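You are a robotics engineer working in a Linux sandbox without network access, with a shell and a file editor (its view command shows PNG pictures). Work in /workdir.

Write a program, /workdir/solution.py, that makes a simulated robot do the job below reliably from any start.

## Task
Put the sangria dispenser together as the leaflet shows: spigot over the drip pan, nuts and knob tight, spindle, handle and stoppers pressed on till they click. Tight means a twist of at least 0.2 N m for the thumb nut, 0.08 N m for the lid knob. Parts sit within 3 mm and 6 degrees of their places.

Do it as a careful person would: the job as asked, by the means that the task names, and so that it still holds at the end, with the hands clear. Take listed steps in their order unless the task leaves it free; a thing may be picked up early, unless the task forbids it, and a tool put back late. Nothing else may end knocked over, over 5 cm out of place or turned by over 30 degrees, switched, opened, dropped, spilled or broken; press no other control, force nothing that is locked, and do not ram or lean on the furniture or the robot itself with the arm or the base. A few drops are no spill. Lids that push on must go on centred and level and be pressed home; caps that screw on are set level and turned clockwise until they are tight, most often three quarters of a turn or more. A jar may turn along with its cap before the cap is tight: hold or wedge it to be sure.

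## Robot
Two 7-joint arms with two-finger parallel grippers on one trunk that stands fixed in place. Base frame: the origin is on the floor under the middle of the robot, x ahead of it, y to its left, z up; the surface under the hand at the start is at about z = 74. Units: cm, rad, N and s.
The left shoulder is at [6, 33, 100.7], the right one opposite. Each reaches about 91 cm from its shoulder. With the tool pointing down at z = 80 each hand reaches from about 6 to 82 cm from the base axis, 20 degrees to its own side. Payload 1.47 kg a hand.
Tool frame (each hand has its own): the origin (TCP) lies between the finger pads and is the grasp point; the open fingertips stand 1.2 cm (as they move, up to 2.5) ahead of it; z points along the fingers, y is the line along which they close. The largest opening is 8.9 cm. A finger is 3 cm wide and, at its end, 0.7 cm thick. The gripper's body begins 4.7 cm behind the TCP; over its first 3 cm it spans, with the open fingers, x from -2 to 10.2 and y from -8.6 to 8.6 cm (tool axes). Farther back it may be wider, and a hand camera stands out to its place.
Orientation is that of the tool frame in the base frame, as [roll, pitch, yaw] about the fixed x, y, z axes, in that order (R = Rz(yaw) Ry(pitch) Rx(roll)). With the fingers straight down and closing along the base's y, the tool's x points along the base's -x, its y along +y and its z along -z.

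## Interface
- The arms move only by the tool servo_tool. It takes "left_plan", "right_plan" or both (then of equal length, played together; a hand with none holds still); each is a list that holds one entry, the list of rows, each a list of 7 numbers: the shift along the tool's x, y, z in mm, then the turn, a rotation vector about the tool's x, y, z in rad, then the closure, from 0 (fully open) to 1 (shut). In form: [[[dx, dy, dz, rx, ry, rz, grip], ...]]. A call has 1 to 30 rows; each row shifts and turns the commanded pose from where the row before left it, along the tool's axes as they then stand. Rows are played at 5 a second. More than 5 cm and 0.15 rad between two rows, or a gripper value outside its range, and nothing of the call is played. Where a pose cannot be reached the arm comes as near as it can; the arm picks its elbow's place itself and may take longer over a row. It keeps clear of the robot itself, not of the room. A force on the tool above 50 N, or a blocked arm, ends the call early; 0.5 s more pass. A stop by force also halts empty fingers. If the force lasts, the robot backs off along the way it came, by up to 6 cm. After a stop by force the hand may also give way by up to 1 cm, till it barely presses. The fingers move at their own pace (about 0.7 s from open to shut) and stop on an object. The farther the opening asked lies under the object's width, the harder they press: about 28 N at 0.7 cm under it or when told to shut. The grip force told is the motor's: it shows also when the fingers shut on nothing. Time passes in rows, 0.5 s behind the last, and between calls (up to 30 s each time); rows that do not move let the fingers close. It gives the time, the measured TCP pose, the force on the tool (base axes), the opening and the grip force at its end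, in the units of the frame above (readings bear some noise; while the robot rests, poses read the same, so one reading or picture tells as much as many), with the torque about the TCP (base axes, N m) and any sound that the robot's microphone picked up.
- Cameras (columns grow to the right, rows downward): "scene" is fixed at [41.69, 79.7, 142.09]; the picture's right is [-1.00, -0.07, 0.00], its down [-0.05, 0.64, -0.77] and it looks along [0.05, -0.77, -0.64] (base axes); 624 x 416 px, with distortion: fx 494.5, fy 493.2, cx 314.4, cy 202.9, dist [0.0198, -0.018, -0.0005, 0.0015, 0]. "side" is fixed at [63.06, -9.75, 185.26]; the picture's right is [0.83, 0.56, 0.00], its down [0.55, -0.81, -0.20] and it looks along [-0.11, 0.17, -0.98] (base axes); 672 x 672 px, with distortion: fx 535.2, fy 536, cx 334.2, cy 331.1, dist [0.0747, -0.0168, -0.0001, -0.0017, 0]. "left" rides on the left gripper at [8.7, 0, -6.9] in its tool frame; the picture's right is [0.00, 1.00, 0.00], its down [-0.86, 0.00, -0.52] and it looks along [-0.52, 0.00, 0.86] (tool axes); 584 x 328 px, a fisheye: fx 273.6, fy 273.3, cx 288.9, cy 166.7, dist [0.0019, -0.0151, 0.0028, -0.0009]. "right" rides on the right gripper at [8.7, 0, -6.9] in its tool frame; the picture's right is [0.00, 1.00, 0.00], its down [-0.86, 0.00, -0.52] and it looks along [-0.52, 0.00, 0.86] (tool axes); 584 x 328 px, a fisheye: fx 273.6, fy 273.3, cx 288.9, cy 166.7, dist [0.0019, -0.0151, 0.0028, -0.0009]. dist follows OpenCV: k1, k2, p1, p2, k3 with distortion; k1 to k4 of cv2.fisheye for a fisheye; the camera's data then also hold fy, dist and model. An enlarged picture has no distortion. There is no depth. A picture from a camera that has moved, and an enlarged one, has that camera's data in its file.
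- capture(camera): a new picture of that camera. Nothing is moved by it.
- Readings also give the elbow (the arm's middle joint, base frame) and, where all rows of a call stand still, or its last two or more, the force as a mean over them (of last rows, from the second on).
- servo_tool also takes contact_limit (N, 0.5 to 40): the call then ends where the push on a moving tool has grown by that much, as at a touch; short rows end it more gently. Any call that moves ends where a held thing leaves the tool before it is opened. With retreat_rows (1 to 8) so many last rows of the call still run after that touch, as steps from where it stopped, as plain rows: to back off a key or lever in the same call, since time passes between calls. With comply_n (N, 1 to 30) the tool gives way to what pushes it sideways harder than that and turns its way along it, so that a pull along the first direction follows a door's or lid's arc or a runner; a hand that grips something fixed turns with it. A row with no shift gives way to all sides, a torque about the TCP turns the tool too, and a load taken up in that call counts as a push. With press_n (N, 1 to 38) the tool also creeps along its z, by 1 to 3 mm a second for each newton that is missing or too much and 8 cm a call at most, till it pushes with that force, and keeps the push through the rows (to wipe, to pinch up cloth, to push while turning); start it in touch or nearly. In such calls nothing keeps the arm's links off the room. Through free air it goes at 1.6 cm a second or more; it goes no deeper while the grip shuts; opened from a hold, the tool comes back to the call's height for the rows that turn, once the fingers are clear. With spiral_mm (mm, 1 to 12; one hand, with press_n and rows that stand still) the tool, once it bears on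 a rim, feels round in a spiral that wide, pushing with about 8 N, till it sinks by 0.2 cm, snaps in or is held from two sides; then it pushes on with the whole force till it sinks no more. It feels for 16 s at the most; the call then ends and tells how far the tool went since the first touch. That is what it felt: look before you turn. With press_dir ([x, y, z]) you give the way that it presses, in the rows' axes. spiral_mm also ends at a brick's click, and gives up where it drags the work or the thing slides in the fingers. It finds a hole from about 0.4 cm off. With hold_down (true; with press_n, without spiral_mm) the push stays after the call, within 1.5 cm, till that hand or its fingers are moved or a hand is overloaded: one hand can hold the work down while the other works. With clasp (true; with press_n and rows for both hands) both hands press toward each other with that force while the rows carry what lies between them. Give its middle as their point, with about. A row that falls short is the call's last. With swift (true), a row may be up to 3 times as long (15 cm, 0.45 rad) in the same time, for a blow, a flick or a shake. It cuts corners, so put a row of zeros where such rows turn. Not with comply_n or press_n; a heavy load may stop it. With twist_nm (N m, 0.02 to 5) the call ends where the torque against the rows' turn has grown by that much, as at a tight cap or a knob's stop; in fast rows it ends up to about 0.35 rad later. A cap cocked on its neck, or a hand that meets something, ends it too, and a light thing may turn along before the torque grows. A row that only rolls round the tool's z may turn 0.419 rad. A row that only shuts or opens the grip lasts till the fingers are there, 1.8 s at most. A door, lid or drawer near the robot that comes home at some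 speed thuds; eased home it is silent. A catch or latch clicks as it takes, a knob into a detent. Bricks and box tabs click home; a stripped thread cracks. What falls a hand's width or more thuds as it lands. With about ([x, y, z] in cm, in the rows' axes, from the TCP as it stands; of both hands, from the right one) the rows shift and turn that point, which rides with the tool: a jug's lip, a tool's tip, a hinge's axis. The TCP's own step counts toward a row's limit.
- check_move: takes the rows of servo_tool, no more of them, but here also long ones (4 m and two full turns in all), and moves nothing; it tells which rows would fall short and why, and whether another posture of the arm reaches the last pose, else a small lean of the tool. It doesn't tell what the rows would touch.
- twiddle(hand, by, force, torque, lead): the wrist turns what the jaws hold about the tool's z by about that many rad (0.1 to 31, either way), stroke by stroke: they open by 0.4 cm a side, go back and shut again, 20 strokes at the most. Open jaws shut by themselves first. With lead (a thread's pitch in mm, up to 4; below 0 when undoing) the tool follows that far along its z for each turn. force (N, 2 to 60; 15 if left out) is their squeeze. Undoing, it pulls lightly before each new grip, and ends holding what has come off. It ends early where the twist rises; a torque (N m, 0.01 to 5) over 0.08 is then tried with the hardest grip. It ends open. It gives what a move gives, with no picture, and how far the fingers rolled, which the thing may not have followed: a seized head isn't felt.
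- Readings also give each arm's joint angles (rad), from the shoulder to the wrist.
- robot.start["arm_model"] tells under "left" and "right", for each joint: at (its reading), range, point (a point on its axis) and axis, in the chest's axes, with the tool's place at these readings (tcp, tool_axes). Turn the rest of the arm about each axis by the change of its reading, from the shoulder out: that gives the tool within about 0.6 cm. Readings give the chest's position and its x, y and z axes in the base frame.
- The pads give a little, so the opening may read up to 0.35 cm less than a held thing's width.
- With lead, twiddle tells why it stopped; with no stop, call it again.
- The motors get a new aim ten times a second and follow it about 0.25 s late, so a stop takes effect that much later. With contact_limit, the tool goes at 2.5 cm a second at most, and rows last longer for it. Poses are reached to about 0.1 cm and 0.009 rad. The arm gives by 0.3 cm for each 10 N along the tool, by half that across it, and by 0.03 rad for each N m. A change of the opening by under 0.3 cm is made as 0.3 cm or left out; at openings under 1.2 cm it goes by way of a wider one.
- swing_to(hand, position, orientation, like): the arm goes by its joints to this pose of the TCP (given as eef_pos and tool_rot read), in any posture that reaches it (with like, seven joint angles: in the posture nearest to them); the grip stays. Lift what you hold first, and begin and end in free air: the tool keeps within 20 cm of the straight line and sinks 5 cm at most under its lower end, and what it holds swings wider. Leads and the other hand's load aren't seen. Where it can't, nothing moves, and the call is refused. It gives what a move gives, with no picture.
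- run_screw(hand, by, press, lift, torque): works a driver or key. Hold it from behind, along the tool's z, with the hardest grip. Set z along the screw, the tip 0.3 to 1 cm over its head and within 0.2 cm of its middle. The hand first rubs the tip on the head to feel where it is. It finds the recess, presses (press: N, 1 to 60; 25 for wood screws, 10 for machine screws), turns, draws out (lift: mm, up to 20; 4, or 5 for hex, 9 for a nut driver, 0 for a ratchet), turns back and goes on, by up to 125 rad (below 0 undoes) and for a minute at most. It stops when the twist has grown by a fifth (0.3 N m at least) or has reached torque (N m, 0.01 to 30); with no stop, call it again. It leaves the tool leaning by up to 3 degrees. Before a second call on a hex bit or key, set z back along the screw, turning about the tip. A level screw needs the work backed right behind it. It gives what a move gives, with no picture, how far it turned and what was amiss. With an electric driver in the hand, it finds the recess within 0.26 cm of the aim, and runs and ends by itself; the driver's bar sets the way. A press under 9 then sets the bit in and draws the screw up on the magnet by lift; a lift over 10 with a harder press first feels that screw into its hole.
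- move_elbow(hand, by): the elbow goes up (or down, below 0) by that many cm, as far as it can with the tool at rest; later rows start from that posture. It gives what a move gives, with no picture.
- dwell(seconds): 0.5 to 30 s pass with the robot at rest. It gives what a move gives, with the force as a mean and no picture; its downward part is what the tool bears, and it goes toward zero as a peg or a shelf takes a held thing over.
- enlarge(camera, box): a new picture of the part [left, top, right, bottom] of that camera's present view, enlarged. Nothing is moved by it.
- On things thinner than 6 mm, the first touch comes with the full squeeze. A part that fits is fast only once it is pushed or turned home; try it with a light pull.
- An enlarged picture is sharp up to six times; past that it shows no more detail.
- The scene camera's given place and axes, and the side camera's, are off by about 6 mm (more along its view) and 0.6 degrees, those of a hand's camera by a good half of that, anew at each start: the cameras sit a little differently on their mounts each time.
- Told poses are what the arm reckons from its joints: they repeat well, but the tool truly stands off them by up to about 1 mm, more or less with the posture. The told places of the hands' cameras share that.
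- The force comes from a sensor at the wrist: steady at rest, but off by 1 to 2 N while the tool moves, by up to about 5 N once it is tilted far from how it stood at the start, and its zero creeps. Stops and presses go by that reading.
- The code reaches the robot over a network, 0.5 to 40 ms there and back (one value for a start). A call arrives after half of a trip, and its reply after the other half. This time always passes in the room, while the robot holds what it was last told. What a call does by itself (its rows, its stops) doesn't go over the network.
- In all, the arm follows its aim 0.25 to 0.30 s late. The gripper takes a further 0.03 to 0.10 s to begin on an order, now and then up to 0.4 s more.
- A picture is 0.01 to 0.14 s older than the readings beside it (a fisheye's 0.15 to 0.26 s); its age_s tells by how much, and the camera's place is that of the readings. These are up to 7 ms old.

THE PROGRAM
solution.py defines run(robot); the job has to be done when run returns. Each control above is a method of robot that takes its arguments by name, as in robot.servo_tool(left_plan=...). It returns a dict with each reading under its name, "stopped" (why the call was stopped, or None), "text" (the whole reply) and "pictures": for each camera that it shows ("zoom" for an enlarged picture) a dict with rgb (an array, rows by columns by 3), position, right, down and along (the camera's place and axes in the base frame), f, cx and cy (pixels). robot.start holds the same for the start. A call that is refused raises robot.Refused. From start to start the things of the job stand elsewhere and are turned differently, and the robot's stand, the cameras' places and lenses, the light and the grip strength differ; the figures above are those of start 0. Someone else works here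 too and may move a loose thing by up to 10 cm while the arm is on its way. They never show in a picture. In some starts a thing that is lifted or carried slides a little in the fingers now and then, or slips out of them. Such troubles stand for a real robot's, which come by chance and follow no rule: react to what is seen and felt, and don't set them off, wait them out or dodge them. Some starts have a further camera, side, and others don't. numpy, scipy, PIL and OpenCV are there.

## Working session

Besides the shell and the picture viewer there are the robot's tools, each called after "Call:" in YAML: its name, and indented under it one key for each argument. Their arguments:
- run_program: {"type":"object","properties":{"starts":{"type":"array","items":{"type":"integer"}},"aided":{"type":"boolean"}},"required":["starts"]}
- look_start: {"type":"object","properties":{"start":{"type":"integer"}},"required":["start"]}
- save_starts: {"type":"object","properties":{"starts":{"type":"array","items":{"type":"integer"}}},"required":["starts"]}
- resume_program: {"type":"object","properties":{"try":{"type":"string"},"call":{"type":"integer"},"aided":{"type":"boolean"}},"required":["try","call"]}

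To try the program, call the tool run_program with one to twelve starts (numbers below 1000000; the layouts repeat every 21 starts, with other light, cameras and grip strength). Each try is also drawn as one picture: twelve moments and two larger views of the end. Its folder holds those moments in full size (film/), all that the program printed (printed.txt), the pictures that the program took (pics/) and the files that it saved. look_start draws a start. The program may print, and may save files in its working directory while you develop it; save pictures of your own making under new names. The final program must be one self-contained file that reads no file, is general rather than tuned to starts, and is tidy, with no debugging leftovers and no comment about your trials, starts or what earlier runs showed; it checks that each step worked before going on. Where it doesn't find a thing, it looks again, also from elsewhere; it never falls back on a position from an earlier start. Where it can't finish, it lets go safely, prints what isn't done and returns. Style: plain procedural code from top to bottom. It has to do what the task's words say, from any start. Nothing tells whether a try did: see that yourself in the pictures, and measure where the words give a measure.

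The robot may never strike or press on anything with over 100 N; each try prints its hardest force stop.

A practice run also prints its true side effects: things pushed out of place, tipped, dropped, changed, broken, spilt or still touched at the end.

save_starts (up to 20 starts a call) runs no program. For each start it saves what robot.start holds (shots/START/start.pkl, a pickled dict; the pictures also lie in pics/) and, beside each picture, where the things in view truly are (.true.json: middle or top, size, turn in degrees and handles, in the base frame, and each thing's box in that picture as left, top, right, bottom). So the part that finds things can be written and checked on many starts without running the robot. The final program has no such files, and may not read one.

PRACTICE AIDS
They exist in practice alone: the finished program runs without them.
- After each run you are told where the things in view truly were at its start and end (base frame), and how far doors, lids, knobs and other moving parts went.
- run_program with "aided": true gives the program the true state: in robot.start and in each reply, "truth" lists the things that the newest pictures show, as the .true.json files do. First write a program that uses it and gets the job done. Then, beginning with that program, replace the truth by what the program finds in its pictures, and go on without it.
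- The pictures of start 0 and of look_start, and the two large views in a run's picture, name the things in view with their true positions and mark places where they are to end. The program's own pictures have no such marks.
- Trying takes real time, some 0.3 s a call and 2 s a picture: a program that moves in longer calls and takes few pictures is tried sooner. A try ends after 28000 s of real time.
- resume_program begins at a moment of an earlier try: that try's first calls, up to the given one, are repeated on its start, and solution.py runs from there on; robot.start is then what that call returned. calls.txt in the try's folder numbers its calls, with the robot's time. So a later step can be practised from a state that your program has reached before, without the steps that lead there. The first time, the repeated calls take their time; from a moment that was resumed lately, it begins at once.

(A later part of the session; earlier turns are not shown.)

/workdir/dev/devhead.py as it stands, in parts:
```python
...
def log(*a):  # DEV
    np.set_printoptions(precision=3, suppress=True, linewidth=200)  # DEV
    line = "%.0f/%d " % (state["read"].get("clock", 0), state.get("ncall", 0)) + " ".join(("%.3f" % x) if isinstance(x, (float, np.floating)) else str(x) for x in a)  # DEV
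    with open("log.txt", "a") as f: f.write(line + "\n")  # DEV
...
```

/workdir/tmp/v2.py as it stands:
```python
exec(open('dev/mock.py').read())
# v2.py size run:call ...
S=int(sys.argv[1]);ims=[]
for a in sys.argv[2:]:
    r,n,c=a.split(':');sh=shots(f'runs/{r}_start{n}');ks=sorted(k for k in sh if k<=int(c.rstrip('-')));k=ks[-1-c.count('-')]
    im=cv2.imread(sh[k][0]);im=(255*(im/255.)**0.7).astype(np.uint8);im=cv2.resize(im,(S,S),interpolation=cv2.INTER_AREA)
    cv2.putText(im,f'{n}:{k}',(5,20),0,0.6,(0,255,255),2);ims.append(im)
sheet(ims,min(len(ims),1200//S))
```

Call:
run_program:
  starts: [79,80,81,82,83,84,85,86,87,88,89,90]

```text
start 79: the program ran to its end; ended at 1637 s after 1053 calls; force stops 0; side effects: none; picture: runs/030_start79/film.png
truly, at the start (base frame, cm): dispenser base middle [59.8, -4.5, 81.1], turned -82.0 degrees; wooden leg middle [41.4, 1.2, 78.7], turned 94.0 degrees; wooden leg middle [41.1, 32.1, 78.7], turned 72.0 degrees; wooden leg middle [61.3, 31.6, 78.7], turned 117.0 degrees; wooden leg middle [72.7, 27.2, 78.7], turned -163.0 degrees; wooden shelf middle [49.3, 16.7, 74.7], turned -94.0 degrees; drip pan middle [44.7, -24.7, 74.8], turned -178.0 degrees; drip grate middle [55.3, -23.9, 74.8], turned -79.0 degrees; dispenser jar middle [71.6, 16.0, 82.0], turned -93.0 degrees; ice tube middle [89.4, -29.1, 80.1], turned -124.0 degrees; fruit basket middle [78.1, -28.6, 80.1], turned 16.0 degrees; wooden lid middle [88.1, -16.5, 75.5], turned 94.0 degrees; thumb nut middle [37.9, -33.7, 74.7], turned 87.0 degrees; thumb nut middle [64.1, -26.3, 74.7], turned 93.0 degrees; thumb nut middle [70.3, -23.1, 74.7], turned -178.0 degrees; thumb nut middle [47.6, -40.0, 74.7], turned -42.0 degrees
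truly, at the end (base frame, cm): dispenser base middle [55.1, -4.4, 81.1], turned -83.0 degrees; wooden leg middle [66.1, -9.6, 80.5], turned 59.0 degrees; wooden leg middle [53.1, -11.3, 80.5], turned 34.0 degrees; wooden leg middle [64.5, 3.5, 80.5], turned 95.0 degrees; wooden leg middle [51.5, 1.8, 80.5], turned 96.0 degrees; wooden shelf middle [58.7, -3.9, 86.0], turned -173.0 degrees; drip pan middle [47.0, -5.5, 76.1], turned 97.0 degrees; drip grate middle [47.0, -5.5, 76.5], turned -83.0 degrees; dispenser jar middle [55.8, -4.3, 93.9], turned -82.0 degrees; ice tube middle [58.3, -1.1, 93.3], turned -103.0 degrees; fruit basket middle [59.1, -6.6, 93.3], turned 114.0 degrees; wooden lid middle [58.7, -3.9, 102.6], turned 0.0 degrees; thumb nut middle [64.5, 3.5, 87.4], turned 101.0 degrees; thumb nut middle [66.2, -9.6, 87.4], turned 62.0 degrees; thumb nut middle [53.1, -11.3, 87.4], turned 166.0 degrees; thumb nut middle [51.4, 1.8, 87.4], turned 13.0 degrees
The dispenser is assembled.

start 80: the program ran to its end; ended at 1670 s after 1068 calls; force stops 0; side effects: none; picture: runs/030_start80/film.png
truly, at the start (base frame, cm): dispenser base middle [54.1, 1.2, 81.1], turned 91.0 degrees; wooden leg middle [36.9, 12.0, 78.7], turned -155.0 degrees; wooden leg middle [69.7, 37.4, 78.7], turned 126.0 degrees; wooden leg middle [70.9, 30.7, 78.7], turned -79.0 degrees; wooden leg middle [70.2, 5.6, 78.7], turned -5.0 degrees; wooden shelf middle [48.2, 26.5, 74.7], turned -100.0 degrees; drip pan middle [42.7, -14.4, 74.8], turned -88.0 degrees; drip grate middle [81.4, -38.1, 74.8], turned -119.0 degrees; dispenser jar middle [71.5, 21.0, 82.0], turned -89.0 degrees; ice tube middle [73.8, -28.5, 80.1], turned 68.0 degrees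; fruit basket middle [64.3, -34.6, 80.1], turned -125.0 degrees; wooden lid middle [76.5, -16.1, 75.5], turned -93.0 degrees; thumb nut middle [57.1, -15.3, 74.7], turned 139.0 degrees; thumb nut middle [47.2, -31.1, 74.7], turned -59.0 degrees; thumb nut middle [51.6, -12.7, 74.7], turned -78.0 degrees; thumb nut middle [46.8, -36.7, 74.7], turned -131.0 degrees
truly, at the end (base frame, cm): dispenser base middle [54.1, 1.2, 81.1], turned 91.0 degrees; wooden leg middle [57.1, -5.3, 80.5], turned 146.0 degrees; wooden leg middle [56.9, 7.8, 80.5], turned 129.0 degrees; wooden leg middle [43.7, 7.7, 80.5], turned -34.0 degrees; wooden leg middle [43.9, -5.5, 80.5], turned -20.0 degrees; wooden shelf middle [50.4, 1.3, 86.0], turned -89.0 degrees; drip pan middle [62.2, 1.2, 76.1], turned 91.0 degrees; drip grate middle [62.3, 1.2, 76.5], turned -89.0 degrees; dispenser jar middle [53.4, 1.4, 93.9], turned 92.0 degrees; ice tube middle [50.7, -1.5, 93.3], turned 160.0 degrees; fruit basket middle [50.5, 4.1, 93.3], turned -32.0 degrees; wooden lid middle [50.6, 1.2, 102.6], turned -81.0 degrees; thumb nut middle [57.0, -5.4, 87.4], turned -170.0 degrees; thumb nut middle [56.9, 7.8, 87.4], turned -96.0 degrees; thumb nut middle [43.7, 7.7, 87.4], turned -8.0 degrees; thumb nut middle [43.8, -5.5, 87.4], turned -123.0 degrees
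The dispenser is assembled.

start 81: the program ran to its end; ended at 1668 s after 1105 calls; force stops 0; side effects: none; picture: runs/030_start81/film.png
truly, at the start (base frame, cm): dispenser base middle [59.9, -3.9, 81.1], turned -93.0 degrees; wooden leg middle [51.0, 35.3, 78.7], turned -134.0 degrees; wooden leg middle [37.6, 34.4, 78.7], turned -172.0 degrees; wooden leg middle [65.0, 33.6, 78.7], turned 27.0 degrees; wooden leg middle [77.4, 7.6, 78.7], turned 70.0 degrees; wooden shelf middle [48.3, 20.9, 74.7], turned -103.0 degrees; drip pan middle [41.5, -22.5, 74.8], turned -71.0 degrees; drip grate middle [53.8, -17.6, 74.8], turned 178.0 degrees; dispenser jar middle [70.1, 18.6, 82.0], turned -99.0 degrees; ice tube middle [76.1, -24.7, 80.1], turned -159.0 degrees; fruit basket middle [72.7, -33.5, 80.1], turned -158.0 degrees; wooden lid middle [87.5, -19.3, 75.5], turned 96.0 degrees; thumb nut middle [58.9, -30.8, 74.7], turned 128.0 degrees; thumb nut middle [51.9, -33.2, 74.7], turned -6.0 degrees; thumb nut middle [40.1, -11.8, 74.7], turned 0.0 degrees; thumb nut middle [54.3, -39.9, 74.7], turned 49.0 degrees
truly, at the end (base frame, cm): dispenser base middle [53.2, -3.6, 81.1], turned -92.0 degrees; wooden leg middle [50.6, 3.1, 80.5], turned -161.0 degrees; wooden leg middle [63.4, -10.6, 80.5], turned 156.0 degrees; wooden leg middle [63.9, 2.6, 80.5], turned -6.0 degrees; wooden leg middle [50.1, -10.0, 80.5], turned 125.0 degrees; wooden shelf middle [57.1, -3.8, 86.0], turned 178.0 degrees; drip pan middle [45.2, -3.4, 76.1], turned 88.0 degrees; drip grate middle [45.1, -3.3, 76.5], turned -92.0 degrees; dispenser jar middle [54.3, -3.8, 93.9], turned -92.0 degrees; ice tube middle [57.2, -1.1, 93.3], turned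 -86.0 degrees; fruit basket middle [57.1, -6.6, 93.3], turned -70.0 degrees; wooden lid middle [57.1, -3.8, 102.6], turned 15.0 degrees; thumb nut middle [50.2, -10.1, 87.4], turned 91.0 degrees; thumb nut middle [63.3, -10.6, 87.4], turned -1.0 degrees; thumb nut middle [50.6, 3.1, 87.4], turned -10.0 degrees; thumb nut middle [63.8, 2.6, 87.4], turned 69.0 degrees
The dispenser is assembled.

start 82: the program ran to its end; ended at 1774 s after 1148 calls; force stops 0; side effects: none; picture: runs/030_start82/film.png
truly, at the start (base frame, cm): dispenser base middle [57.7, 0.8, 81.1], turned -90.0 degrees; wooden leg middle [43.4, 33.7, 78.7], turned 100.0 degrees; wooden leg middle [52.2, 39.5, 78.7], turned -16.0 degrees; wooden leg middle [37.7, 40.3, 78.7], turned -84.0 degrees; wooden leg middle [64.4, 36.8, 78.7], turned 28.0 degrees; wooden shelf middle [48.1, 19.4, 74.7], turned -91.0 degrees; drip pan middle [40.9, -15.5, 74.8], turned -152.0 degrees; drip grate middle [52.1, -19.8, 74.8], turned -101.0 degrees; dispenser jar middle [71.1, 25.2, 82.0], turned -89.0 degrees; ice tube middle [61.8, -22.0, 80.1], turned -171.0 degrees; fruit basket middle [77.3, -28.2, 80.1], turned -106.0 degrees; wooden lid middle [80.4, -15.0, 75.5], turned 87.0 degrees; thumb nut middle [60.7, -36.2, 74.7], turned -105.0 degrees; thumb nut middle [38.6, -29.3, 74.7], turned 34.0 degrees; thumb nut middle [39.1, 0.1, 74.7], turned 173.0 degrees; thumb nut middle [45.7, -34.4, 74.7], turned -112.0 degrees
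truly, at the end (base frame, cm): dispenser base middle [55.4, 0.6, 81.1], turned -90.0 degrees; wooden leg middle [52.7, 7.2, 80.5], turned 69.0 degrees; wooden leg middle [65.8, -6.0, 80.5], turned 25.0 degrees; wooden leg middle [52.5, -6.0, 80.5], turned -143.0 degrees; wooden leg middle [65.8, 7.1, 80.5], turned -3.0 degrees; wooden shelf middle [59.2, 0.6, 86.0], turned -90.0 degrees; drip pan middle [47.3, 0.7, 76.1], turned 90.0 degrees; drip grate middle [47.3, 0.7, 76.5], turned -90.0 degrees; dispenser jar middle [56.5, 0.6, 93.9], turned -90.0 degrees; ice tube middle [59.4, 3.4, 93.3], turned 174.0 degrees; fruit basket middle [59.3, -2.2, 93.3], turned -16.0 degrees; wooden lid middle [59.3, 0.6, 102.6], turned -8.0 degrees; thumb nut middle [65.7, -6.1, 87.4], turned -98.0 degrees; thumb nut middle [65.8, 7.1, 87.4], turned 40.0 degrees; thumb nut middle [52.5, -6.0, 87.4], turned -177.0 degrees; thumb nut middle [52.6, 7.2, 87.4], turned -89.0 degrees
The dispenser is assembled.

start 83: the program ran to its end; ended at 1423 s after 913 calls; force stops 0; side effects: none; picture: runs/030_start83/film.png
truly, at the start (base frame, cm): dispenser base middle [50.7, -7.6, 81.1], turned -89.0 degrees; wooden leg middle [57.0, 27.0, 78.7], turned -130.0 degrees; wooden leg middle [33.7, 28.6, 78.7], turned -65.0 degrees; wooden leg middle [66.2, 27.7, 78.7], turned 112.0 degrees; wooden leg middle [71.7, 28.0, 78.7], turned 20.0 degrees; wooden shelf middle [42.9, 11.4, 74.7], turned -90.0 degrees; drip pan middle [42.0, -25.9, 74.8], turned -94.0 degrees; drip grate middle [50.3, -34.5, 74.8], turned -89.0 degrees; dispenser jar middle [65.3, 15.0, 82.0], turned -94.0 degrees; ice tube middle [65.3, -28.2, 80.1], turned -92.0 degrees; fruit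 basket middle [63.5, -42.3, 80.1], turned 9.0 degrees; wooden lid middle [78.0, -23.3, 75.5], turned -156.0 degrees; thumb nut middle [60.0, -34.8, 74.7], turned 110.0 degrees; thumb nut middle [33.5, -48.0, 74.7], turned -48.0 degrees; thumb nut middle [58.1, -29.5, 74.7], turned 79.0 degrees; thumb nut middle [38.2, -36.9, 74.7], turned 137.0 degrees
truly, at the end (base frame, cm): dispenser base middle [50.7, -7.7, 81.1], turned -90.0 degrees; wooden leg middle [61.0, -1.0, 80.5], turned -158.0 degrees; wooden leg middle [61.1, -14.2, 80.5], turned -110.0 degrees; wooden leg middle [47.8, -1.0, 80.5], turned 9.0 degrees; wooden leg middle [47.9, -14.2, 80.5], turned -55.0 degrees; wooden shelf middle [54.5, -7.7, 86.0], turned -180.0 degrees; drip pan middle [42.6, -7.7, 76.1], turned 90.0 degrees; drip grate middle [42.5, -7.6, 76.5], turned 90.0 degrees; dispenser jar middle [51.7, -7.8, 93.9], turned -89.0 degrees; ice tube middle [54.5, -5.0, 93.3], turned 0.0 degrees; fruit basket middle [54.7, -10.6, 93.3], turned 115.0 degrees; wooden lid middle [54.6, -7.9, 102.6], turned -152.0 degrees; thumb nut middle [47.9, -14.3, 87.4], turned -139.0 degrees; thumb nut middle [61.1, -14.2, 87.4], turned -23.0 degrees; thumb nut middle [47.8, -1.1, 87.4], turned -138.0 degrees; thumb nut middle [61.0, -1.0, 87.4], turned -172.0 degrees
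The dispenser is assembled.

start 84: the program ran to its end; ended at 1512 s after 969 calls; force stops 0; side effects: none; picture: runs/030_start84/film.png
truly, at the start (base frame, cm): dispenser base middle [52.8, 0.8, 81.1], turned -90.0 degrees; wooden leg middle [40.8, 40.4, 78.7], turned 0.0 degrees; wooden leg middle [58.4, 35.0, 78.7], turned -16.0 degrees; wooden leg middle [52.0, 38.6, 78.7], turned 151.0 degrees; wooden leg middle [40.7, 34.6, 78.7], turned 6.0 degrees; wooden shelf middle [43.6, 19.5, 74.7], turned -89.0 degrees; drip pan middle [34.5, -13.6, 74.8], turned -87.0 degrees; drip grate middle [51.8, -26.2, 74.8], turned 89.0 degrees; dispenser jar middle [66.3, 20.6, 82.0], turned 176.0 degrees; ice tube middle [68.8, -27.2, 80.1], turned 48.0 degrees; fruit basket middle [57.7, -39.0, 80.1], turned 8.0 degrees; wooden lid middle [77.0, -13.5, 75.5], turned -74.0 degrees; thumb nut middle [63.2, -15.3, 74.7], turned 114.0 degrees; thumb nut middle [33.2, -37.4, 74.7], turned -61.0 degrees; thumb nut middle [43.2, -29.1, 74.7], turned 165.0 degrees; thumb nut middle [59.0, -29.6, 74.7], turned 29.0 degrees
truly, at the end (base frame, cm): dispenser base middle [52.8, 0.8, 81.1], turned -90.0 degrees; wooden leg middle [49.9, -5.8, 80.5], turned -120.0 degrees; wooden leg middle [63.2, -5.8, 80.5], turned -46.0 degrees; wooden leg middle [63.1, 7.4, 80.5], turned 77.0 degrees; wooden leg middle [49.9, 7.4, 80.5], turned -24.0 degrees; wooden shelf middle [56.5, 0.8, 86.0], turned -89.0 degrees; drip pan middle [44.6, 0.7, 76.1], turned 90.0 degrees; drip grate middle [44.6, 0.7, 76.5], turned -90.0 degrees; dispenser jar middle [53.6, 0.8, 93.9], turned -90.0 degrees; ice tube middle [56.5, 3.6, 93.3], turned 138.0 degrees;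 fruit basket middle [56.5, -1.9, 93.3], turned 97.0 degrees; wooden lid middle [56.4, 0.8, 102.6], turned -74.0 degrees; thumb nut middle [63.1, -5.8, 87.4], turned 76.0 degrees; thumb nut middle [49.9, 7.4, 87.4], turned -24.0 degrees; thumb nut middle [63.1, 7.4, 87.4], turned -172.0 degrees; thumb nut middle [49.9, -5.8, 87.4], turned 77.0 degrees
The dispenser is assembled.

start 85: the program ran to its end; ended at 1780 s after 1118 calls; force stops 0; side effects: none; picture: runs/030_start85/film.png
truly, at the start (base frame, cm): dispenser base middle [58.7, 5.6, 81.1], turned -87.0 degrees; wooden leg middle [47.6, 44.6, 78.7], turned -100.0 degrees; wooden leg middle [36.8, 15.1, 78.7], turned 110.0 degrees; wooden leg middle [64.0, 43.1, 78.7], turned 117.0 degrees; wooden leg middle [75.1, 43.3, 78.7], turned -45.0 degrees; wooden shelf middle [48.9, 30.7, 74.7], turned -7.0 degrees; drip pan middle [44.5, -11.9, 74.8], turned -98.0 degrees; drip grate middle [55.5, -11.4, 74.8], turned -150.0 degrees; dispenser jar middle [71.2, 29.6, 82.0], turned -90.0 degrees; ice tube middle [50.1, -26.5, 80.1], turned 154.0 degrees; fruit basket middle [82.7, -24.8, 80.1], turned 28.0 degrees; wooden lid middle [89.2, -10.6, 75.5], turned 101.0 degrees; thumb nut middle [42.5, 4.8, 74.7], turned -99.0 degrees; thumb nut middle [38.8, -30.2, 74.7], turned 58.0 degrees; thumb nut middle [70.8, -18.8, 74.7], turned -63.0 degrees; thumb nut middle [73.1, -13.1, 74.7], turned 89.0 degrees
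truly, at the end (base frame, cm): dispenser base middle [52.5, 5.8, 81.1], turned -87.0 degrees; wooden leg middle [50.1, -1.0, 80.5], turned 177.0 degrees; wooden leg middle [63.2, -0.3, 80.5], turned 84.0 degrees; wooden leg middle [62.5, 12.9, 80.5], turned 75.0 degrees; wooden leg middle [49.3, 12.2, 80.5], turned -117.0 degrees; wooden shelf middle [56.3, 6.0, 86.0], turned 4.0 degrees; drip pan middle [44.4, 5.2, 76.1], turned 93.0 degrees; drip grate middle [44.3, 5.2, 76.5], turned -87.0 degrees; dispenser jar middle [53.4, 5.9, 93.9], turned -87.0 degrees; ice tube middle [56.1, 8.8, 93.3], turned 127.0 degrees; fruit basket middle [56.5, 3.2, 93.3], turned 2.0 degrees; wooden lid middle [56.2, 6.1, 102.6], turned 169.0 degrees; thumb nut middle [63.2, -0.2, 87.4], turned -78.0 degrees; thumb nut middle [62.4, 12.9, 87.4], turned 69.0 degrees; thumb nut middle [50.0, -1.0, 87.4], turned -64.0 degrees; thumb nut middle [49.3, 12.2, 87.4], turned 102.0 degrees
The dispenser is assembled.

start 86: the program ran to its end; ended at 954 s after 733 calls; force stops 0; side effects: none; picture: runs/030_start86/film.png
truly, at the start (base frame, cm): dispenser base middle [62.8, -4.2, 81.1], turned -90.0 degrees; wooden leg middle [55.3, 34.3, 78.7], turned -43.0 degrees; wooden leg middle [72.4, 32.4, 78.7], turned 68.0 degrees; wooden leg middle [42.5, 27.5, 78.7], turned 90.0 degrees; wooden leg middle [55.6, 28.3, 78.7], turned 99.0 degrees; wooden shelf middle [53.5, 15.6, 74.7], turned -89.0 degrees; drip pan middle [45.7, -16.6, 74.8], turned 88.0 degrees; drip grate middle [80.2, 0.7, 74.8], turned 77.0 degrees; dispenser jar middle [75.6, 20.2, 82.0], turned -71.0 degrees; ice tube middle [55.4, -18.7, 80.1], turned 160.0 degrees; fruit basket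 middle [54.4, -34.7, 80.1], turned 67.0 degrees; wooden lid middle [89.8, -27.4, 75.5], turned 12.0 degrees; thumb nut middle [45.0, -25.4, 74.7], turned -104.0 degrees; thumb nut middle [65.2, -22.4, 74.7], turned -144.0 degrees; thumb nut middle [75.8, -19.6, 74.7], turned -162.0 degrees; thumb nut middle [44.0, -35.0, 74.7], turned 112.0 degrees
truly, at the end (base frame, cm): dispenser base middle [53.8, -4.4, 81.1], turned -90.0 degrees; wooden leg middle [51.0, -11.0, 80.5], turned -89.0 degrees; wooden leg middle [51.0, 2.2, 80.5], turned -46.0 degrees; wooden leg middle [64.2, -11.0, 80.5], turned 33.0 degrees; wooden leg middle [64.2, 2.1, 80.5], turned 130.0 degrees; wooden shelf middle [57.6, -5.1, 89.0], turned -180.0 degrees; drip pan middle [61.0, -28.9, 74.8], turned 0.0 degrees; drip grate middle [80.2, 0.7, 74.8], turned 77.0 degrees; dispenser jar middle [75.6, 20.2, 82.0], turned -71.0 degrees; ice tube middle [55.4, -18.7, 80.1], turned 160.0 degrees; fruit basket middle [54.4, -34.7, 80.1], turned 67.0 degrees; wooden lid middle [89.8, -27.4, 75.5], turned 12.0 degrees; thumb nut middle [45.0, -25.4, 74.7], turned -104.0 degrees; thumb nut middle [65.2, -22.4, 74.7], turned -144.0 degrees; thumb nut middle [75.8, -19.6, 74.7], turned -162.0 degrees; thumb nut middle [49.3, -32.7, 74.7], turned 105.0 degrees
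Stopped: the fingers missed the nut. Not done: nut, nut, nut, nut, grate, pan, jar, spindle, handle, ice tube, basket, blue stopper, red stopper, knob, lid.

start 87: the program ran to its end; ended at 1621 s after 1046 calls; force stops 0; side effects: none; picture: runs/030_start87/film.png
truly, at the start (base frame, cm): dispenser base middle [48.4, 5.6, 81.1], turned 92.0 degrees; wooden leg middle [31.6, 25.2, 78.7], turned 50.0 degrees; wooden leg middle [72.7, 42.8, 78.7], turned 79.0 degrees; wooden leg middle [42.7, 41.4, 78.7], turned 138.0 degrees; wooden leg middle [60.4, 44.2, 78.7], turned -85.0 degrees; wooden shelf middle [43.5, 26.8, 74.7], turned -90.0 degrees; drip pan middle [34.9, -19.2, 74.8], turned -108.0 degrees; drip grate middle [45.3, -18.7, 74.8], turned 117.0 degrees; dispenser jar middle [63.2, 26.5, 82.0], turned 92.0 degrees; ice tube middle [72.2, -18.5, 80.1], turned -78.0 degrees; fruit basket middle [65.9, -24.9, 80.1], turned -177.0 degrees; wooden lid middle [73.2, -6.3, 75.5], turned -75.0 degrees; thumb nut middle [32.5, 5.8, 74.7], turned 109.0 degrees; thumb nut middle [36.5, -28.6, 74.7], turned 136.0 degrees; thumb nut middle [54.2, -21.0, 74.7], turned -117.0 degrees; thumb nut middle [43.0, -8.6, 74.7], turned -38.0 degrees
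truly, at the end (base frame, cm): dispenser base middle [48.3, 5.5, 81.1], turned 91.0 degrees; wooden leg middle [38.1, -1.3, 80.5], turned 28.0 degrees; wooden leg middle [37.8, 11.9, 80.5], turned -3.0 degrees; wooden leg middle [50.9, 12.2, 80.5], turned 98.0 degrees; wooden leg middle [51.3, -1.0, 80.5], turned -143.0 degrees; wooden shelf middle [44.5, 5.4, 86.0], turned -179.0 degrees; drip pan middle [56.4, 5.6, 76.1], turned -89.0 degrees; drip grate middle [56.5, 5.7, 76.5], turned 92.0 degrees; dispenser jar middle [47.4, 5.4, 93.9], turned 92.0 degrees; ice tube middle [44.7, 2.6, 93.3], turned -1.0 degrees; fruit basket middle [44.5, 8.2, 93.3], turned -100.0 degrees; wooden lid middle [44.5, 5.5, 102.6], turned -72.0 degrees; thumb nut middle [37.8, 11.9, 87.4], turned 71.0 degrees; thumb nut middle [51.3, -1.0, 87.4], turned 159.0 degrees; thumb nut middle [51.0, 12.2, 87.4], turned -123.0 degrees; thumb nut middle [38.1, -1.3, 87.4], turned -60.0 degrees
The dispenser is assembled.

start 88: the program ran to its end; ended at 1502 s after 984 calls; force stops 0; side effects: none; picture: runs/030_start88/film.png
truly, at the start (base frame, cm): dispenser base middle [53.0, -5.2, 81.1], turned -89.0 degrees; wooden leg middle [49.4, 31.9, 78.7], turned 166.0 degrees; wooden leg middle [41.0, 31.0, 78.7], turned -96.0 degrees; wooden leg middle [35.8, 33.8, 78.7], turned 162.0 degrees; wooden leg middle [61.7, 31.3, 78.7], turned 30.0 degrees; wooden shelf middle [46.5, 14.9, 74.7], turned -92.0 degrees; drip pan middle [62.3, -24.6, 74.8], turned -21.0 degrees; drip grate middle [35.2, -5.2, 74.8], turned -80.0 degrees; dispenser jar middle [68.6, 15.3, 82.0], turned -6.0 degrees; ice tube middle [78.1, -35.6, 80.1], turned 9.0 degrees; fruit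 basket middle [42.5, -37.9, 80.1], turned -38.0 degrees; wooden lid middle [77.8, -22.7, 75.5], turned -72.0 degrees; thumb nut middle [37.0, -24.5, 74.7], turned -71.0 degrees; thumb nut middle [50.4, -23.9, 74.7], turned -91.0 degrees; thumb nut middle [42.7, -22.5, 74.7], turned 22.0 degrees; thumb nut middle [38.9, -30.5, 74.7], turned -147.0 degrees
truly, at the end (base frame, cm): dispenser base middle [52.8, -5.1, 81.1], turned -89.0 degrees; wooden leg middle [63.1, 1.5, 80.5], turned 135.0 degrees; wooden leg middle [50.1, -11.8, 80.5], turned -125.0 degrees; wooden leg middle [49.9, 1.4, 80.5], turned 132.0 degrees; wooden leg middle [63.3, -11.6, 80.5], turned -15.0 degrees; wooden shelf middle [56.5, -5.0, 86.0], turned -179.0 degrees; drip pan middle [44.7, -5.3, 76.1], turned 91.0 degrees; drip grate middle [44.6, -5.3, 76.5], turned -89.0 degrees; dispenser jar middle [53.7, -5.0, 93.9], turned -91.0 degrees; ice tube middle [56.6, -2.2, 93.3], turned -81.0 degrees; fruit basket middle [56.6, -7.7, 93.3], turned 66.0 degrees; wooden lid middle [56.6, -5.1, 102.6], turned -47.0 degrees; thumb nut middle [50.0, -11.8, 87.4], turned -35.0 degrees; thumb nut middle [63.2, -11.6, 87.4], turned -113.0 degrees; thumb nut middle [63.1, 1.6, 87.4], turned -29.0 degrees; thumb nut middle [49.9, 1.4, 87.4], turned 163.0 degrees
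The dispenser is assembled.

start 89: the program ran to its end; ended at 1665 s after 1086 calls; force stops 0; side effects: none; picture: runs/030_start89/film.png
truly, at the start (base frame, cm): dispenser base middle [51.9, -12.8, 81.1], turned -85.0 degrees; wooden leg middle [33.9, -8.5, 78.7], turned -73.0 degrees; wooden leg middle [55.8, 24.5, 78.7], turned 81.0 degrees; wooden leg middle [61.6, 20.8, 78.7], turned 166.0 degrees; wooden leg middle [33.7, 25.0, 78.7], turned 105.0 degrees; wooden shelf middle [46.0, 12.2, 74.7], turned 176.0 degrees; drip pan middle [35.7, -35.6, 74.8], turned -166.0 degrees; drip grate middle [47.4, -30.8, 74.8], turned -88.0 degrees; dispenser jar middle [66.9, 5.7, 82.0], turned -91.0 degrees; ice tube middle [57.6, -44.7, 80.1], turned 162.0 degrees; fruit basket middle [57.7, -29.9, 80.1], turned -76.0 degrees; wooden lid middle [83.1, -32.1, 75.5], turned -94.0 degrees; thumb nut middle [72.5, -36.6, 74.7], turned 91.0 degrees; thumb nut middle [41.4, -46.6, 74.7], turned 84.0 degrees; thumb nut middle [38.1, -26.5, 74.7], turned -52.0 degrees; thumb nut middle [46.9, -44.4, 74.7], turned -84.0 degrees
truly, at the end (base frame, cm): dispenser base middle [51.9, -12.9, 81.1], turned -85.0 degrees; wooden leg middle [61.6, -5.4, 80.5], turned -114.0 degrees; wooden leg middle [48.4, -6.6, 80.5], turned 53.0 degrees; wooden leg middle [49.6, -19.8, 80.5], turned 125.0 degrees; wooden leg middle [62.7, -18.5, 80.5], turned 66.0 degrees; wooden shelf middle [55.7, -12.6, 86.0], turned 95.0 degrees; drip pan middle [43.8, -13.6, 76.1], turned -85.0 degrees; drip grate middle [43.7, -13.6, 76.5], turned -85.0 degrees; dispenser jar middle [52.9, -12.8, 93.9], turned -85.0 degrees; ice tube middle [55.6, -9.8, 93.3],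 turned -88.0 degrees; fruit basket middle [56.1, -15.3, 93.3], turned 20.0 degrees; wooden lid middle [55.8, -12.6, 102.6], turned -171.0 degrees; thumb nut middle [62.8, -18.5, 87.4], turned 90.0 degrees; thumb nut middle [61.6, -5.4, 87.4], turned 95.0 degrees; thumb nut middle [48.4, -6.5, 87.4], turned -48.0 degrees; thumb nut middle [49.6, -19.7, 87.4], turned -34.0 degrees
The dispenser is assembled.

start 90: the program ran to its end; ended at 1986 s after 1364 calls; force stops 0; side effects: none; picture: runs/030_start90/film.png
truly, at the start (base frame, cm): dispenser base middle [55.9, 2.3, 81.1], turned -89.0 degrees; wooden leg middle [37.6, 9.2, 78.7], turned 88.0 degrees; wooden leg middle [53.4, 37.6, 78.7], turned -133.0 degrees; wooden leg middle [46.1, 35.5, 78.7], turned -137.0 degrees; wooden leg middle [72.7, 34.2, 78.7], turned 167.0 degrees; wooden shelf middle [45.5, 21.4, 74.7], turned -90.0 degrees; drip pan middle [40.9, -14.1, 74.8], turned -99.0 degrees; drip grate middle [50.1, -16.0, 74.8], turned -82.0 degrees; dispenser jar middle [68.8, 21.6, 82.0], turned 90.0 degrees; ice tube middle [55.9, -29.2, 80.1], turned -151.0 degrees; fruit basket middle [86.5, -26.0, 80.1], turned -158.0 degrees; wooden lid middle [77.7, -13.6, 75.5], turned -103.0 degrees; thumb nut middle [45.3, -26.8, 74.7], turned 102.0 degrees; thumb nut middle [44.9, -32.9, 74.7], turned 81.0 degrees; thumb nut middle [65.2, -23.0, 74.7], turned 92.0 degrees; thumb nut middle [56.4, -9.8, 74.7], turned 18.0 degrees
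truly, at the end (base frame, cm): dispenser base middle [54.4, 2.5, 81.1], turned -90.0 degrees; wooden leg middle [64.8, -4.1, 80.5], turned 60.0 degrees; wooden leg middle [64.7, 9.1, 80.5], turned -174.0 degrees; wooden leg middle [51.5, -4.2, 80.5], turned 178.0 degrees; wooden leg middle [51.6, 9.1, 80.5], turned 122.0 degrees; wooden shelf middle [58.1, 2.5, 86.0], turned -89.0 degrees; drip pan middle [46.3, 2.5, 76.1], turned 90.0 degrees; drip grate middle [46.2, 2.6, 76.5], turned -90.0 degrees; dispenser jar middle [55.4, 2.5, 93.9], turned -89.0 degrees; ice tube middle [58.2, 5.3, 93.3], turned -60.0 degrees; fruit basket middle [58.3, -0.1, 93.3], turned 144.0 degrees; wooden lid middle [58.1, 2.6, 102.6], turned -75.0 degrees; thumb nut middle [51.6, -4.1, 87.4], turned 81.0 degrees; thumb nut middle [64.7, 9.1, 87.4], turned 59.0 degrees; thumb nut middle [64.8, -4.1, 87.4], turned 84.0 degrees; thumb nut middle [51.5, 9.1, 87.4], turned -139.0 degrees
The dispenser is assembled.
```

```bash
cd /workdir
grep TROUBLE runs/030_start*/log.txt | cut -c1-120; cat > tmp/sh.sh <<'E'
# sh RUN START FROM TO : log lines between calls
sl(){ awk -F'[/ ]' -v a=$3 -v b=$4 '$2>=a && $2<=b' runs/$1_start$2/log.txt | sed -E 's/([0-9]\.[0-9]{2})[0-9]/\1/g; s/ +/ /g; s/-0\. /0 /g; s/ 0\. / 0 /g; s/-?0\.00/0/g; s/\[ /[/g; s/ \]/]/g; s/np.float64//g' | grep -v "refit.* False \[" | cut -c1-${5:-150}; }
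E
. tmp/sh.sh; n=$(grep "STEP 5 " runs/030_start86/log.txt | head -1 | cut -d/ -f2 | cut -d' ' -f1); sl 030 86 $n $((n+130))
```

```text
runs/030_start79/log.txt:377/230 TROUBLE the fingers missed the shelf
runs/030_start81/log.txt:1320/890 TROUBLE the fingers missed the blue stopper
runs/030_start85/log.txt:340/200 TROUBLE the leg slipped out of the fingers
runs/030_start85/log.txt:787/478 TROUBLE the fingers missed the nut
runs/030_start86/log.txt:386/255 TROUBLE the shelf slipped out of the fingers
runs/030_start86/log.txt:433/293 TROUBLE the nut does not go into its place
runs/030_start86/log.txt:496/348 TROUBLE the nut does not go into its place
runs/030_start86/log.txt:563/404 TROUBLE the nut does not go into its place
runs/030_start86/log.txt:631/462 TROUBLE the nut does not go into its place
runs/030_start86/log.txt:704/522 TROUBLE the nut does not go into its place
runs/030_start86/log.txt:770/579 TROUBLE the nut does not go into its place
runs/030_start86/log.txt:837/634 TROUBLE the nut does not go into its place
runs/030_start86/log.txt:904/695 TROUBLE the nut does not go into its place
runs/030_start86/log.txt:952/732 TROUBLE the fingers missed the nut
runs/030_start87/log.txt:1130/710 TROUBLE the handle slipped out of the fingers
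runs/030_start87/log.txt:1187/749 TROUBLE a move was stopped: stopped in row 1 (left hand): the arm was blocked (forearm
runs/030_start89/log.txt:1470/957 TROUBLE the knob slipped out of the fingers
runs/030_start90/log.txt:1157/787 TROUBLE the grate does not go into its place
359/233 refit base 0.81 True [0 -0.02 0] [0 0 0]
359/233 refit leg 0.81 True [-0.19 0.07 -0.40] [0 0 -0.]
359/233 check leg 0.81 -0.40 0
359/233 STEP 5 shelf cpu 67 22:26:15
359/233 JOB shelf -> base right cost 0.48 tilt 0 lean 0 [53.51 15.51 74.] [57.60 -4.57 85.3]
368/241 refit shelf 0.92 True [0.02 0.05 0] [0 0 0]
377/246 take shelf right False 3.04 3.05 [-0.02 0 0]
384/252 refit shelf 0.69 True [0.03 -0.03 -0.72] [0. 0 0.]
384/252 refit shelf 0.92 True [0 0.05 -0.27] [0.05 0 0]
384/252 slid [0.08 -0.09 -0.63] sight [-0.58 -0.45 -0.67]
384/253 refit base 0.83 True [0 0.05 0] [0 0 0]
386/255 TROUBLE the shelf slipped out of the fingers
396/262 refit base 0.74 True [-0.04 -0.04 0] [0 0 0]
396/262 refit shelf 0.31 True [0.08 0.08 -0.10] [0 0 0]
396/262 check shelf 0.31 -0.10 0
396/262 STEP 6 nut cpu 69 22:27:22
396/262 JOB nut -> base right cost 0.62 tilt 0 lean 0 [44.01 -35.07 74.] [64.17 -11.13 86.7]
403/266 refit nut 0.56 True [-0.01 -0.01 0] [0 0 0.]
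411/272 take nut right False 2.77 2.75 [0.03 0 0]
418/277 refit nut 0.66 True [-0.24 -0.10 -0.10] [0 0 0.]
418/277 slid [-0.01 -0.04 0.12] sight [-0.68 -0.16 -0.71]
418/278 refit base 0.39 True [-0.03 0.02 0] [0 0 0]
423/283 refit nut 0.68 True [-0.18 -0.05 -0.20] [0 0 -0.]
423/283 slid [0 -0.03 -0.02] sight [-0.68 -0.16 -0.71]
423/284 refit base 0.38 True [0.03 -0.04 0] [0 0 0]
428/289 refit nut 0.68 True [-0.18 -0.01 -0.21] [0 0 0.]
428/289 slid [-0.02 0.02 -0.03] sight [-0.67 -0.16 -0.71]
428/290 refit base 0.38 True [0 0.05 0] [0 0 0]
433/293 TROUBLE the nut does not go into its place
438/297 refit nut 0.65 True [-0.05 0.09 -0.15] [0 0. -0.]
438/297 refit nut 0.73 True [-0.08 0.04 -0.06] [0 0.03 0]
438/297 slid [0.07 0.08 -0.07] sight [-0.48 0.50 -0.71]
443/300 sink nut [0 -0.03 -0.02] [0 -0.5 0.3]
454/311 search nut 0 [([44.0, -35.3, 74.0], (1.0), 0.77, 0.8), ([44.0, -34.7, 75.3], (-1.0), 0.47, 0.47)]
464/320 match nut [43.99 -35.22 74.] [0 0 1.] 0.64 0.59 126
464/320 match nut [44.21 -35.43 75.34] [0 0 -1.] 0.37 0.33 -59
464/320 confirm nut True [43.99 -35.22 74.] [0 0 1.]
464/320 JOB nut -> base right cost 1.62 tilt 0 lean 0 [43.99 -35.22 74.] [64.15 -11.14 86.7]
470/324 refit nut 0.57 True [0.03 -0.04 0] [0 0 0.]
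476/327 take nut right False 2.77 2.75 [-0.04 0 0.05]
482/332 refit nut 0.71 True [-0.18 -0.10 -0.11] [0 0 -0.]
482/332 slid [0 -0.07 0.12] sight [-0.67 -0.15 -0.71]
482/333 refit base 0.39 True [-0.02 -0.04 0] [0 0 0]
488/338 refit nut 0.69 True [-0.18 0 -0.23] [0 0 -0.]
488/338 slid [-0.02 0.05 -0.05] sight [-0.67 -0.15 -0.71]
488/339 refit base 0.38 True [0.03 0.04 0] [0 0 0]
492/344 refit nut 0.66 True [-0.17 -0.09 -0.20] [0 0 -0.]
492/344 refit nut 0.74 True [-0.06 -0.01 -0.04] [-0.01 0.02 0]
492/344 slid [0 -0.04 -0.10] sight [-0.67 -0.15 -0.71]
492/345 refit base 0.38 True [-0.02 -0.03 0] [0 0 -0.]
496/348 TROUBLE the nut does not go into its place
501/352 refit nut 0.76 True [-0.01 0.10 -0.12] [0 0. -0.]
501/352 slid [0.04 0.05 -0.04] sight [-0.46 0.49 -0.73]
506/355 sink nut [0.05 0.06 -0.07] [0.2 -0.8 0.1]
```

```bash
cd /workdir; export OMP_NUM_THREADS=1; awk '$1>=246 && $1<=263' runs/030_start86/trace.txt | cut -c1-260; awk '$1>=740 && $1<=753' runs/030_start87/trace.txt | cut -c1-330; python tmp/v2.py 400 030:86:251 030:86:252 030:86:253 030:86:262- 030:86:262 030:86:278
```

```text
246 376.7 servo r 1  e[46.59, 15.46, 76.72] t[-3.141, 0.0, 1.581] w[0.2, -0.8, 1.3] t[-0.12, -0.03, 0.05] w3.04 | 
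247 379.1 servo r 4 {'contact_limit': 12} e[46.59, 15.4, 80.71] t[-3.138, -0.002, 1.579] w[0.3, -1.1, -1.6] t[0.16, 0.15, 0.02] w3.04 | 
248 380.4 swing r 0  e[44.88, 13.0, 94.22] t[3.14, 0.009, 1.579] w[0.3, -0.8, -2.1] t[0.1, 0.17, 0.02] w3.04 | 
249 382.7 swing r 0  e[57.65, 2.4, 93.34] t[3.14, 0.0, 0.0] w[0.0, -0.6, -1.5] t[0.2, 0.0, 0.02] w3.08 | 
250 383.7 dwell 
251 383.7 enlar r 0 {'box': [160, 28, 460, 328]} e[57.65, 2.4, 93.29] t[-3.14, 0.0, -0.009] w[-0.2, -0.5, -1.6] t[0.18, -0.03, 0.02] w3.08 | 
252 383.7 enlar r 0 {'box': [284, 28, 584, 328]} e[57.65, 2.4, 93.29] t[-3.14, 0.0, -0.009] w[-0.2, -0.5, -1.6] t[0.18, -0.03, 0.02] w3.08 | 
253 383.7 enlar r 0 {'box': [244, 13, 544, 313]} e[57.65, 2.4, 93.29] t[-3.14, 0.0, -0.009] w[-0.2, -0.5, -1.6] t[0.18, -0.03, 0.02] w3.08 | 
254 385.1 servo r 1  e[57.53, 2.55, 93.94] t[3.087, -0.002, 0.012] w[0.0, -0.3, -1.3] t[0.16, 0.0, 0.02] w3.08 | 
255 386.4 servo r 5 {'contact_limit': 6} e[57.51, 2.61, 92.57] t[3.079, -0.003, 0.003] w[0.2, -0.8, 0.1] t[0.11, 0.03, 0.03] w0.0 | stopped in row 5 (right hand): the held thing left the tool; the commanded pose is now the measured one
256 387.9 dwell 
257 389.5 swing r 0  e[48.65, -0.75, 120.7] t[-3.14, -0.447, -0.396] w[0.0, -0.7, -0.2] t[0.07, -0.02, 0.05] w0.0 | 
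258 390.6 dwell 
259 390.6 enlar r 0 {'box': [196, 18, 382, 204]} e[48.68, -0.76, 120.67] t[3.141, -0.447, -0.394] w[0.0, -0.5, 0.0] t[0.05, -0.02, 0.03] w0.0 | 
260 394.7 swing r 0  e[47.96, -27.7, 111.87] t[3.136, -0.953, 1.181] w[0.3, -0.6, 0.0] t[-0.03, 0.03, 0.03] w0.0 | 
261 395.7 dwell 
262 395.7 enlar r 0 {'box': [196, 19, 382, 205]} e[47.96, -27.68, 111.86] t[3.138, -0.951, 1.182] w[0.6, -0.6, 0.1] t[-0.05, 0.06, 0.05] w0.0 | 
263 398.3 servo r 1  e[47.96, -27.68, 111.86] t[3.138, -0.951, 1.182] w[0.5, -0.6, 0.1] t[-0.05, 0.06, 0.05] w4.72 | 
740 1173.8 servo l 5 {'contact_limit': 4} e[69.49, 7.11, 77.5] t[3.136, 0.002, -2.792] w[-0.4, 0.1, 0.1] t[-0.03, -0.04, 0.0] w4.0 | 
741 1174.7 servo l 1  e[69.49, 7.11, 77.49] t[3.136, 0.002, -2.792] w[-0.3, 0.1, 0.2] t[-0.03, -0.03, 0.01] w2.04 | 
742 1176.9 servo l 5 {'contact_limit': 12} e[69.51, 7.12, 81.5] t[3.136, 0.002, -2.792] w[-0.2, -0.2, 0.2] t[0.03, -0.02, 0.0] w2.04 | 
743 1181.4 swing l 0  e[51.37, -10.0, 88.45] t[-3.142, 0.004, 0.0] w[-0.1, 0.2, 0.2] t[-0.05, 0.0, 0.0] w2.04 | 
744 1182.4 swing l 0  e[46.89, -13.96, 80.41] t[-3.142, 0.004, 0.0] w[-0.4, 0.3, -0.2] t[-0.07, -0.04, 0.0] w2.04 | 
745 1183.4 dwell 
746 1183.4 enlar l 0 {'box': [203, 140, 373, 310]} e[46.88, -14.0, 80.45] t[-3.142, 0.004, -0.002] w[0.0, -0.2, 0.1] t[0.01, 0.01, 0.0] w2.04 | 
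747 1184.4 servo l 1  e[46.93, -13.86, 80.48] t[3.108, 0.133, 0.005] w[-0.3, 0.6, -0.2] t[-0.1, -0.03, 0.01] w2.04 | 
748 1186.4 servo l 7 {'contact_limit': 5.0} e[47.51, -14.57, 79.6] t[3.093, 0.112, -0.009] w[-0.2, 0.0, -0.4] t[-0.02, -0.01, 0.0] w2.04 | the left forearm leant on something, up to 32 N hardest press of base, trunk or arm so far: 32 N
749 1187.2 servo l 1  e[47.62, -14.62, 79.61] t[3.089, 0.107, -0.008] w[-0.5, -0.1, -0.2] t[0.0, -0.06, -0.01] w2.04 | the left forearm leant on something, up to 46 N hardest press of base, trunk or arm so far: 40 N stops so far: 1 stopped in row 1 (left hand): the arm was blocked (forearm on something outside); the commanded po
750 1191.3 swing l 0  e[46.62, -13.99, 80.47] t[3.114, 0.136, 3.141] w[-0.3, 0.5, 0.0] t[-0.09, -0.03, -0.01] w2.04 | hardest press of base, trunk or arm so far: 40 N stops so far: 1
751 1192.3 dwell 
752 1192.3 enlar l 0 {'box': [201, 135, 375, 309]} e[46.62, -13.99, 80.43] t[3.114, 0.136, 3.141] w[-0.3, 0.2, 0.2] t[-0.05, -0.02, -0.01] w2.04 | 
753 1193.3 servo l 1  e[46.62, -13.98, 80.4] t[3.114, 0.136, -3.14] w[-0.2, 0.5, 0.1] t[-0.09, -0.02, -0.03] w2.04 | hardest press of base, trunk or arm so far: 40 N stops so far: 1
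```

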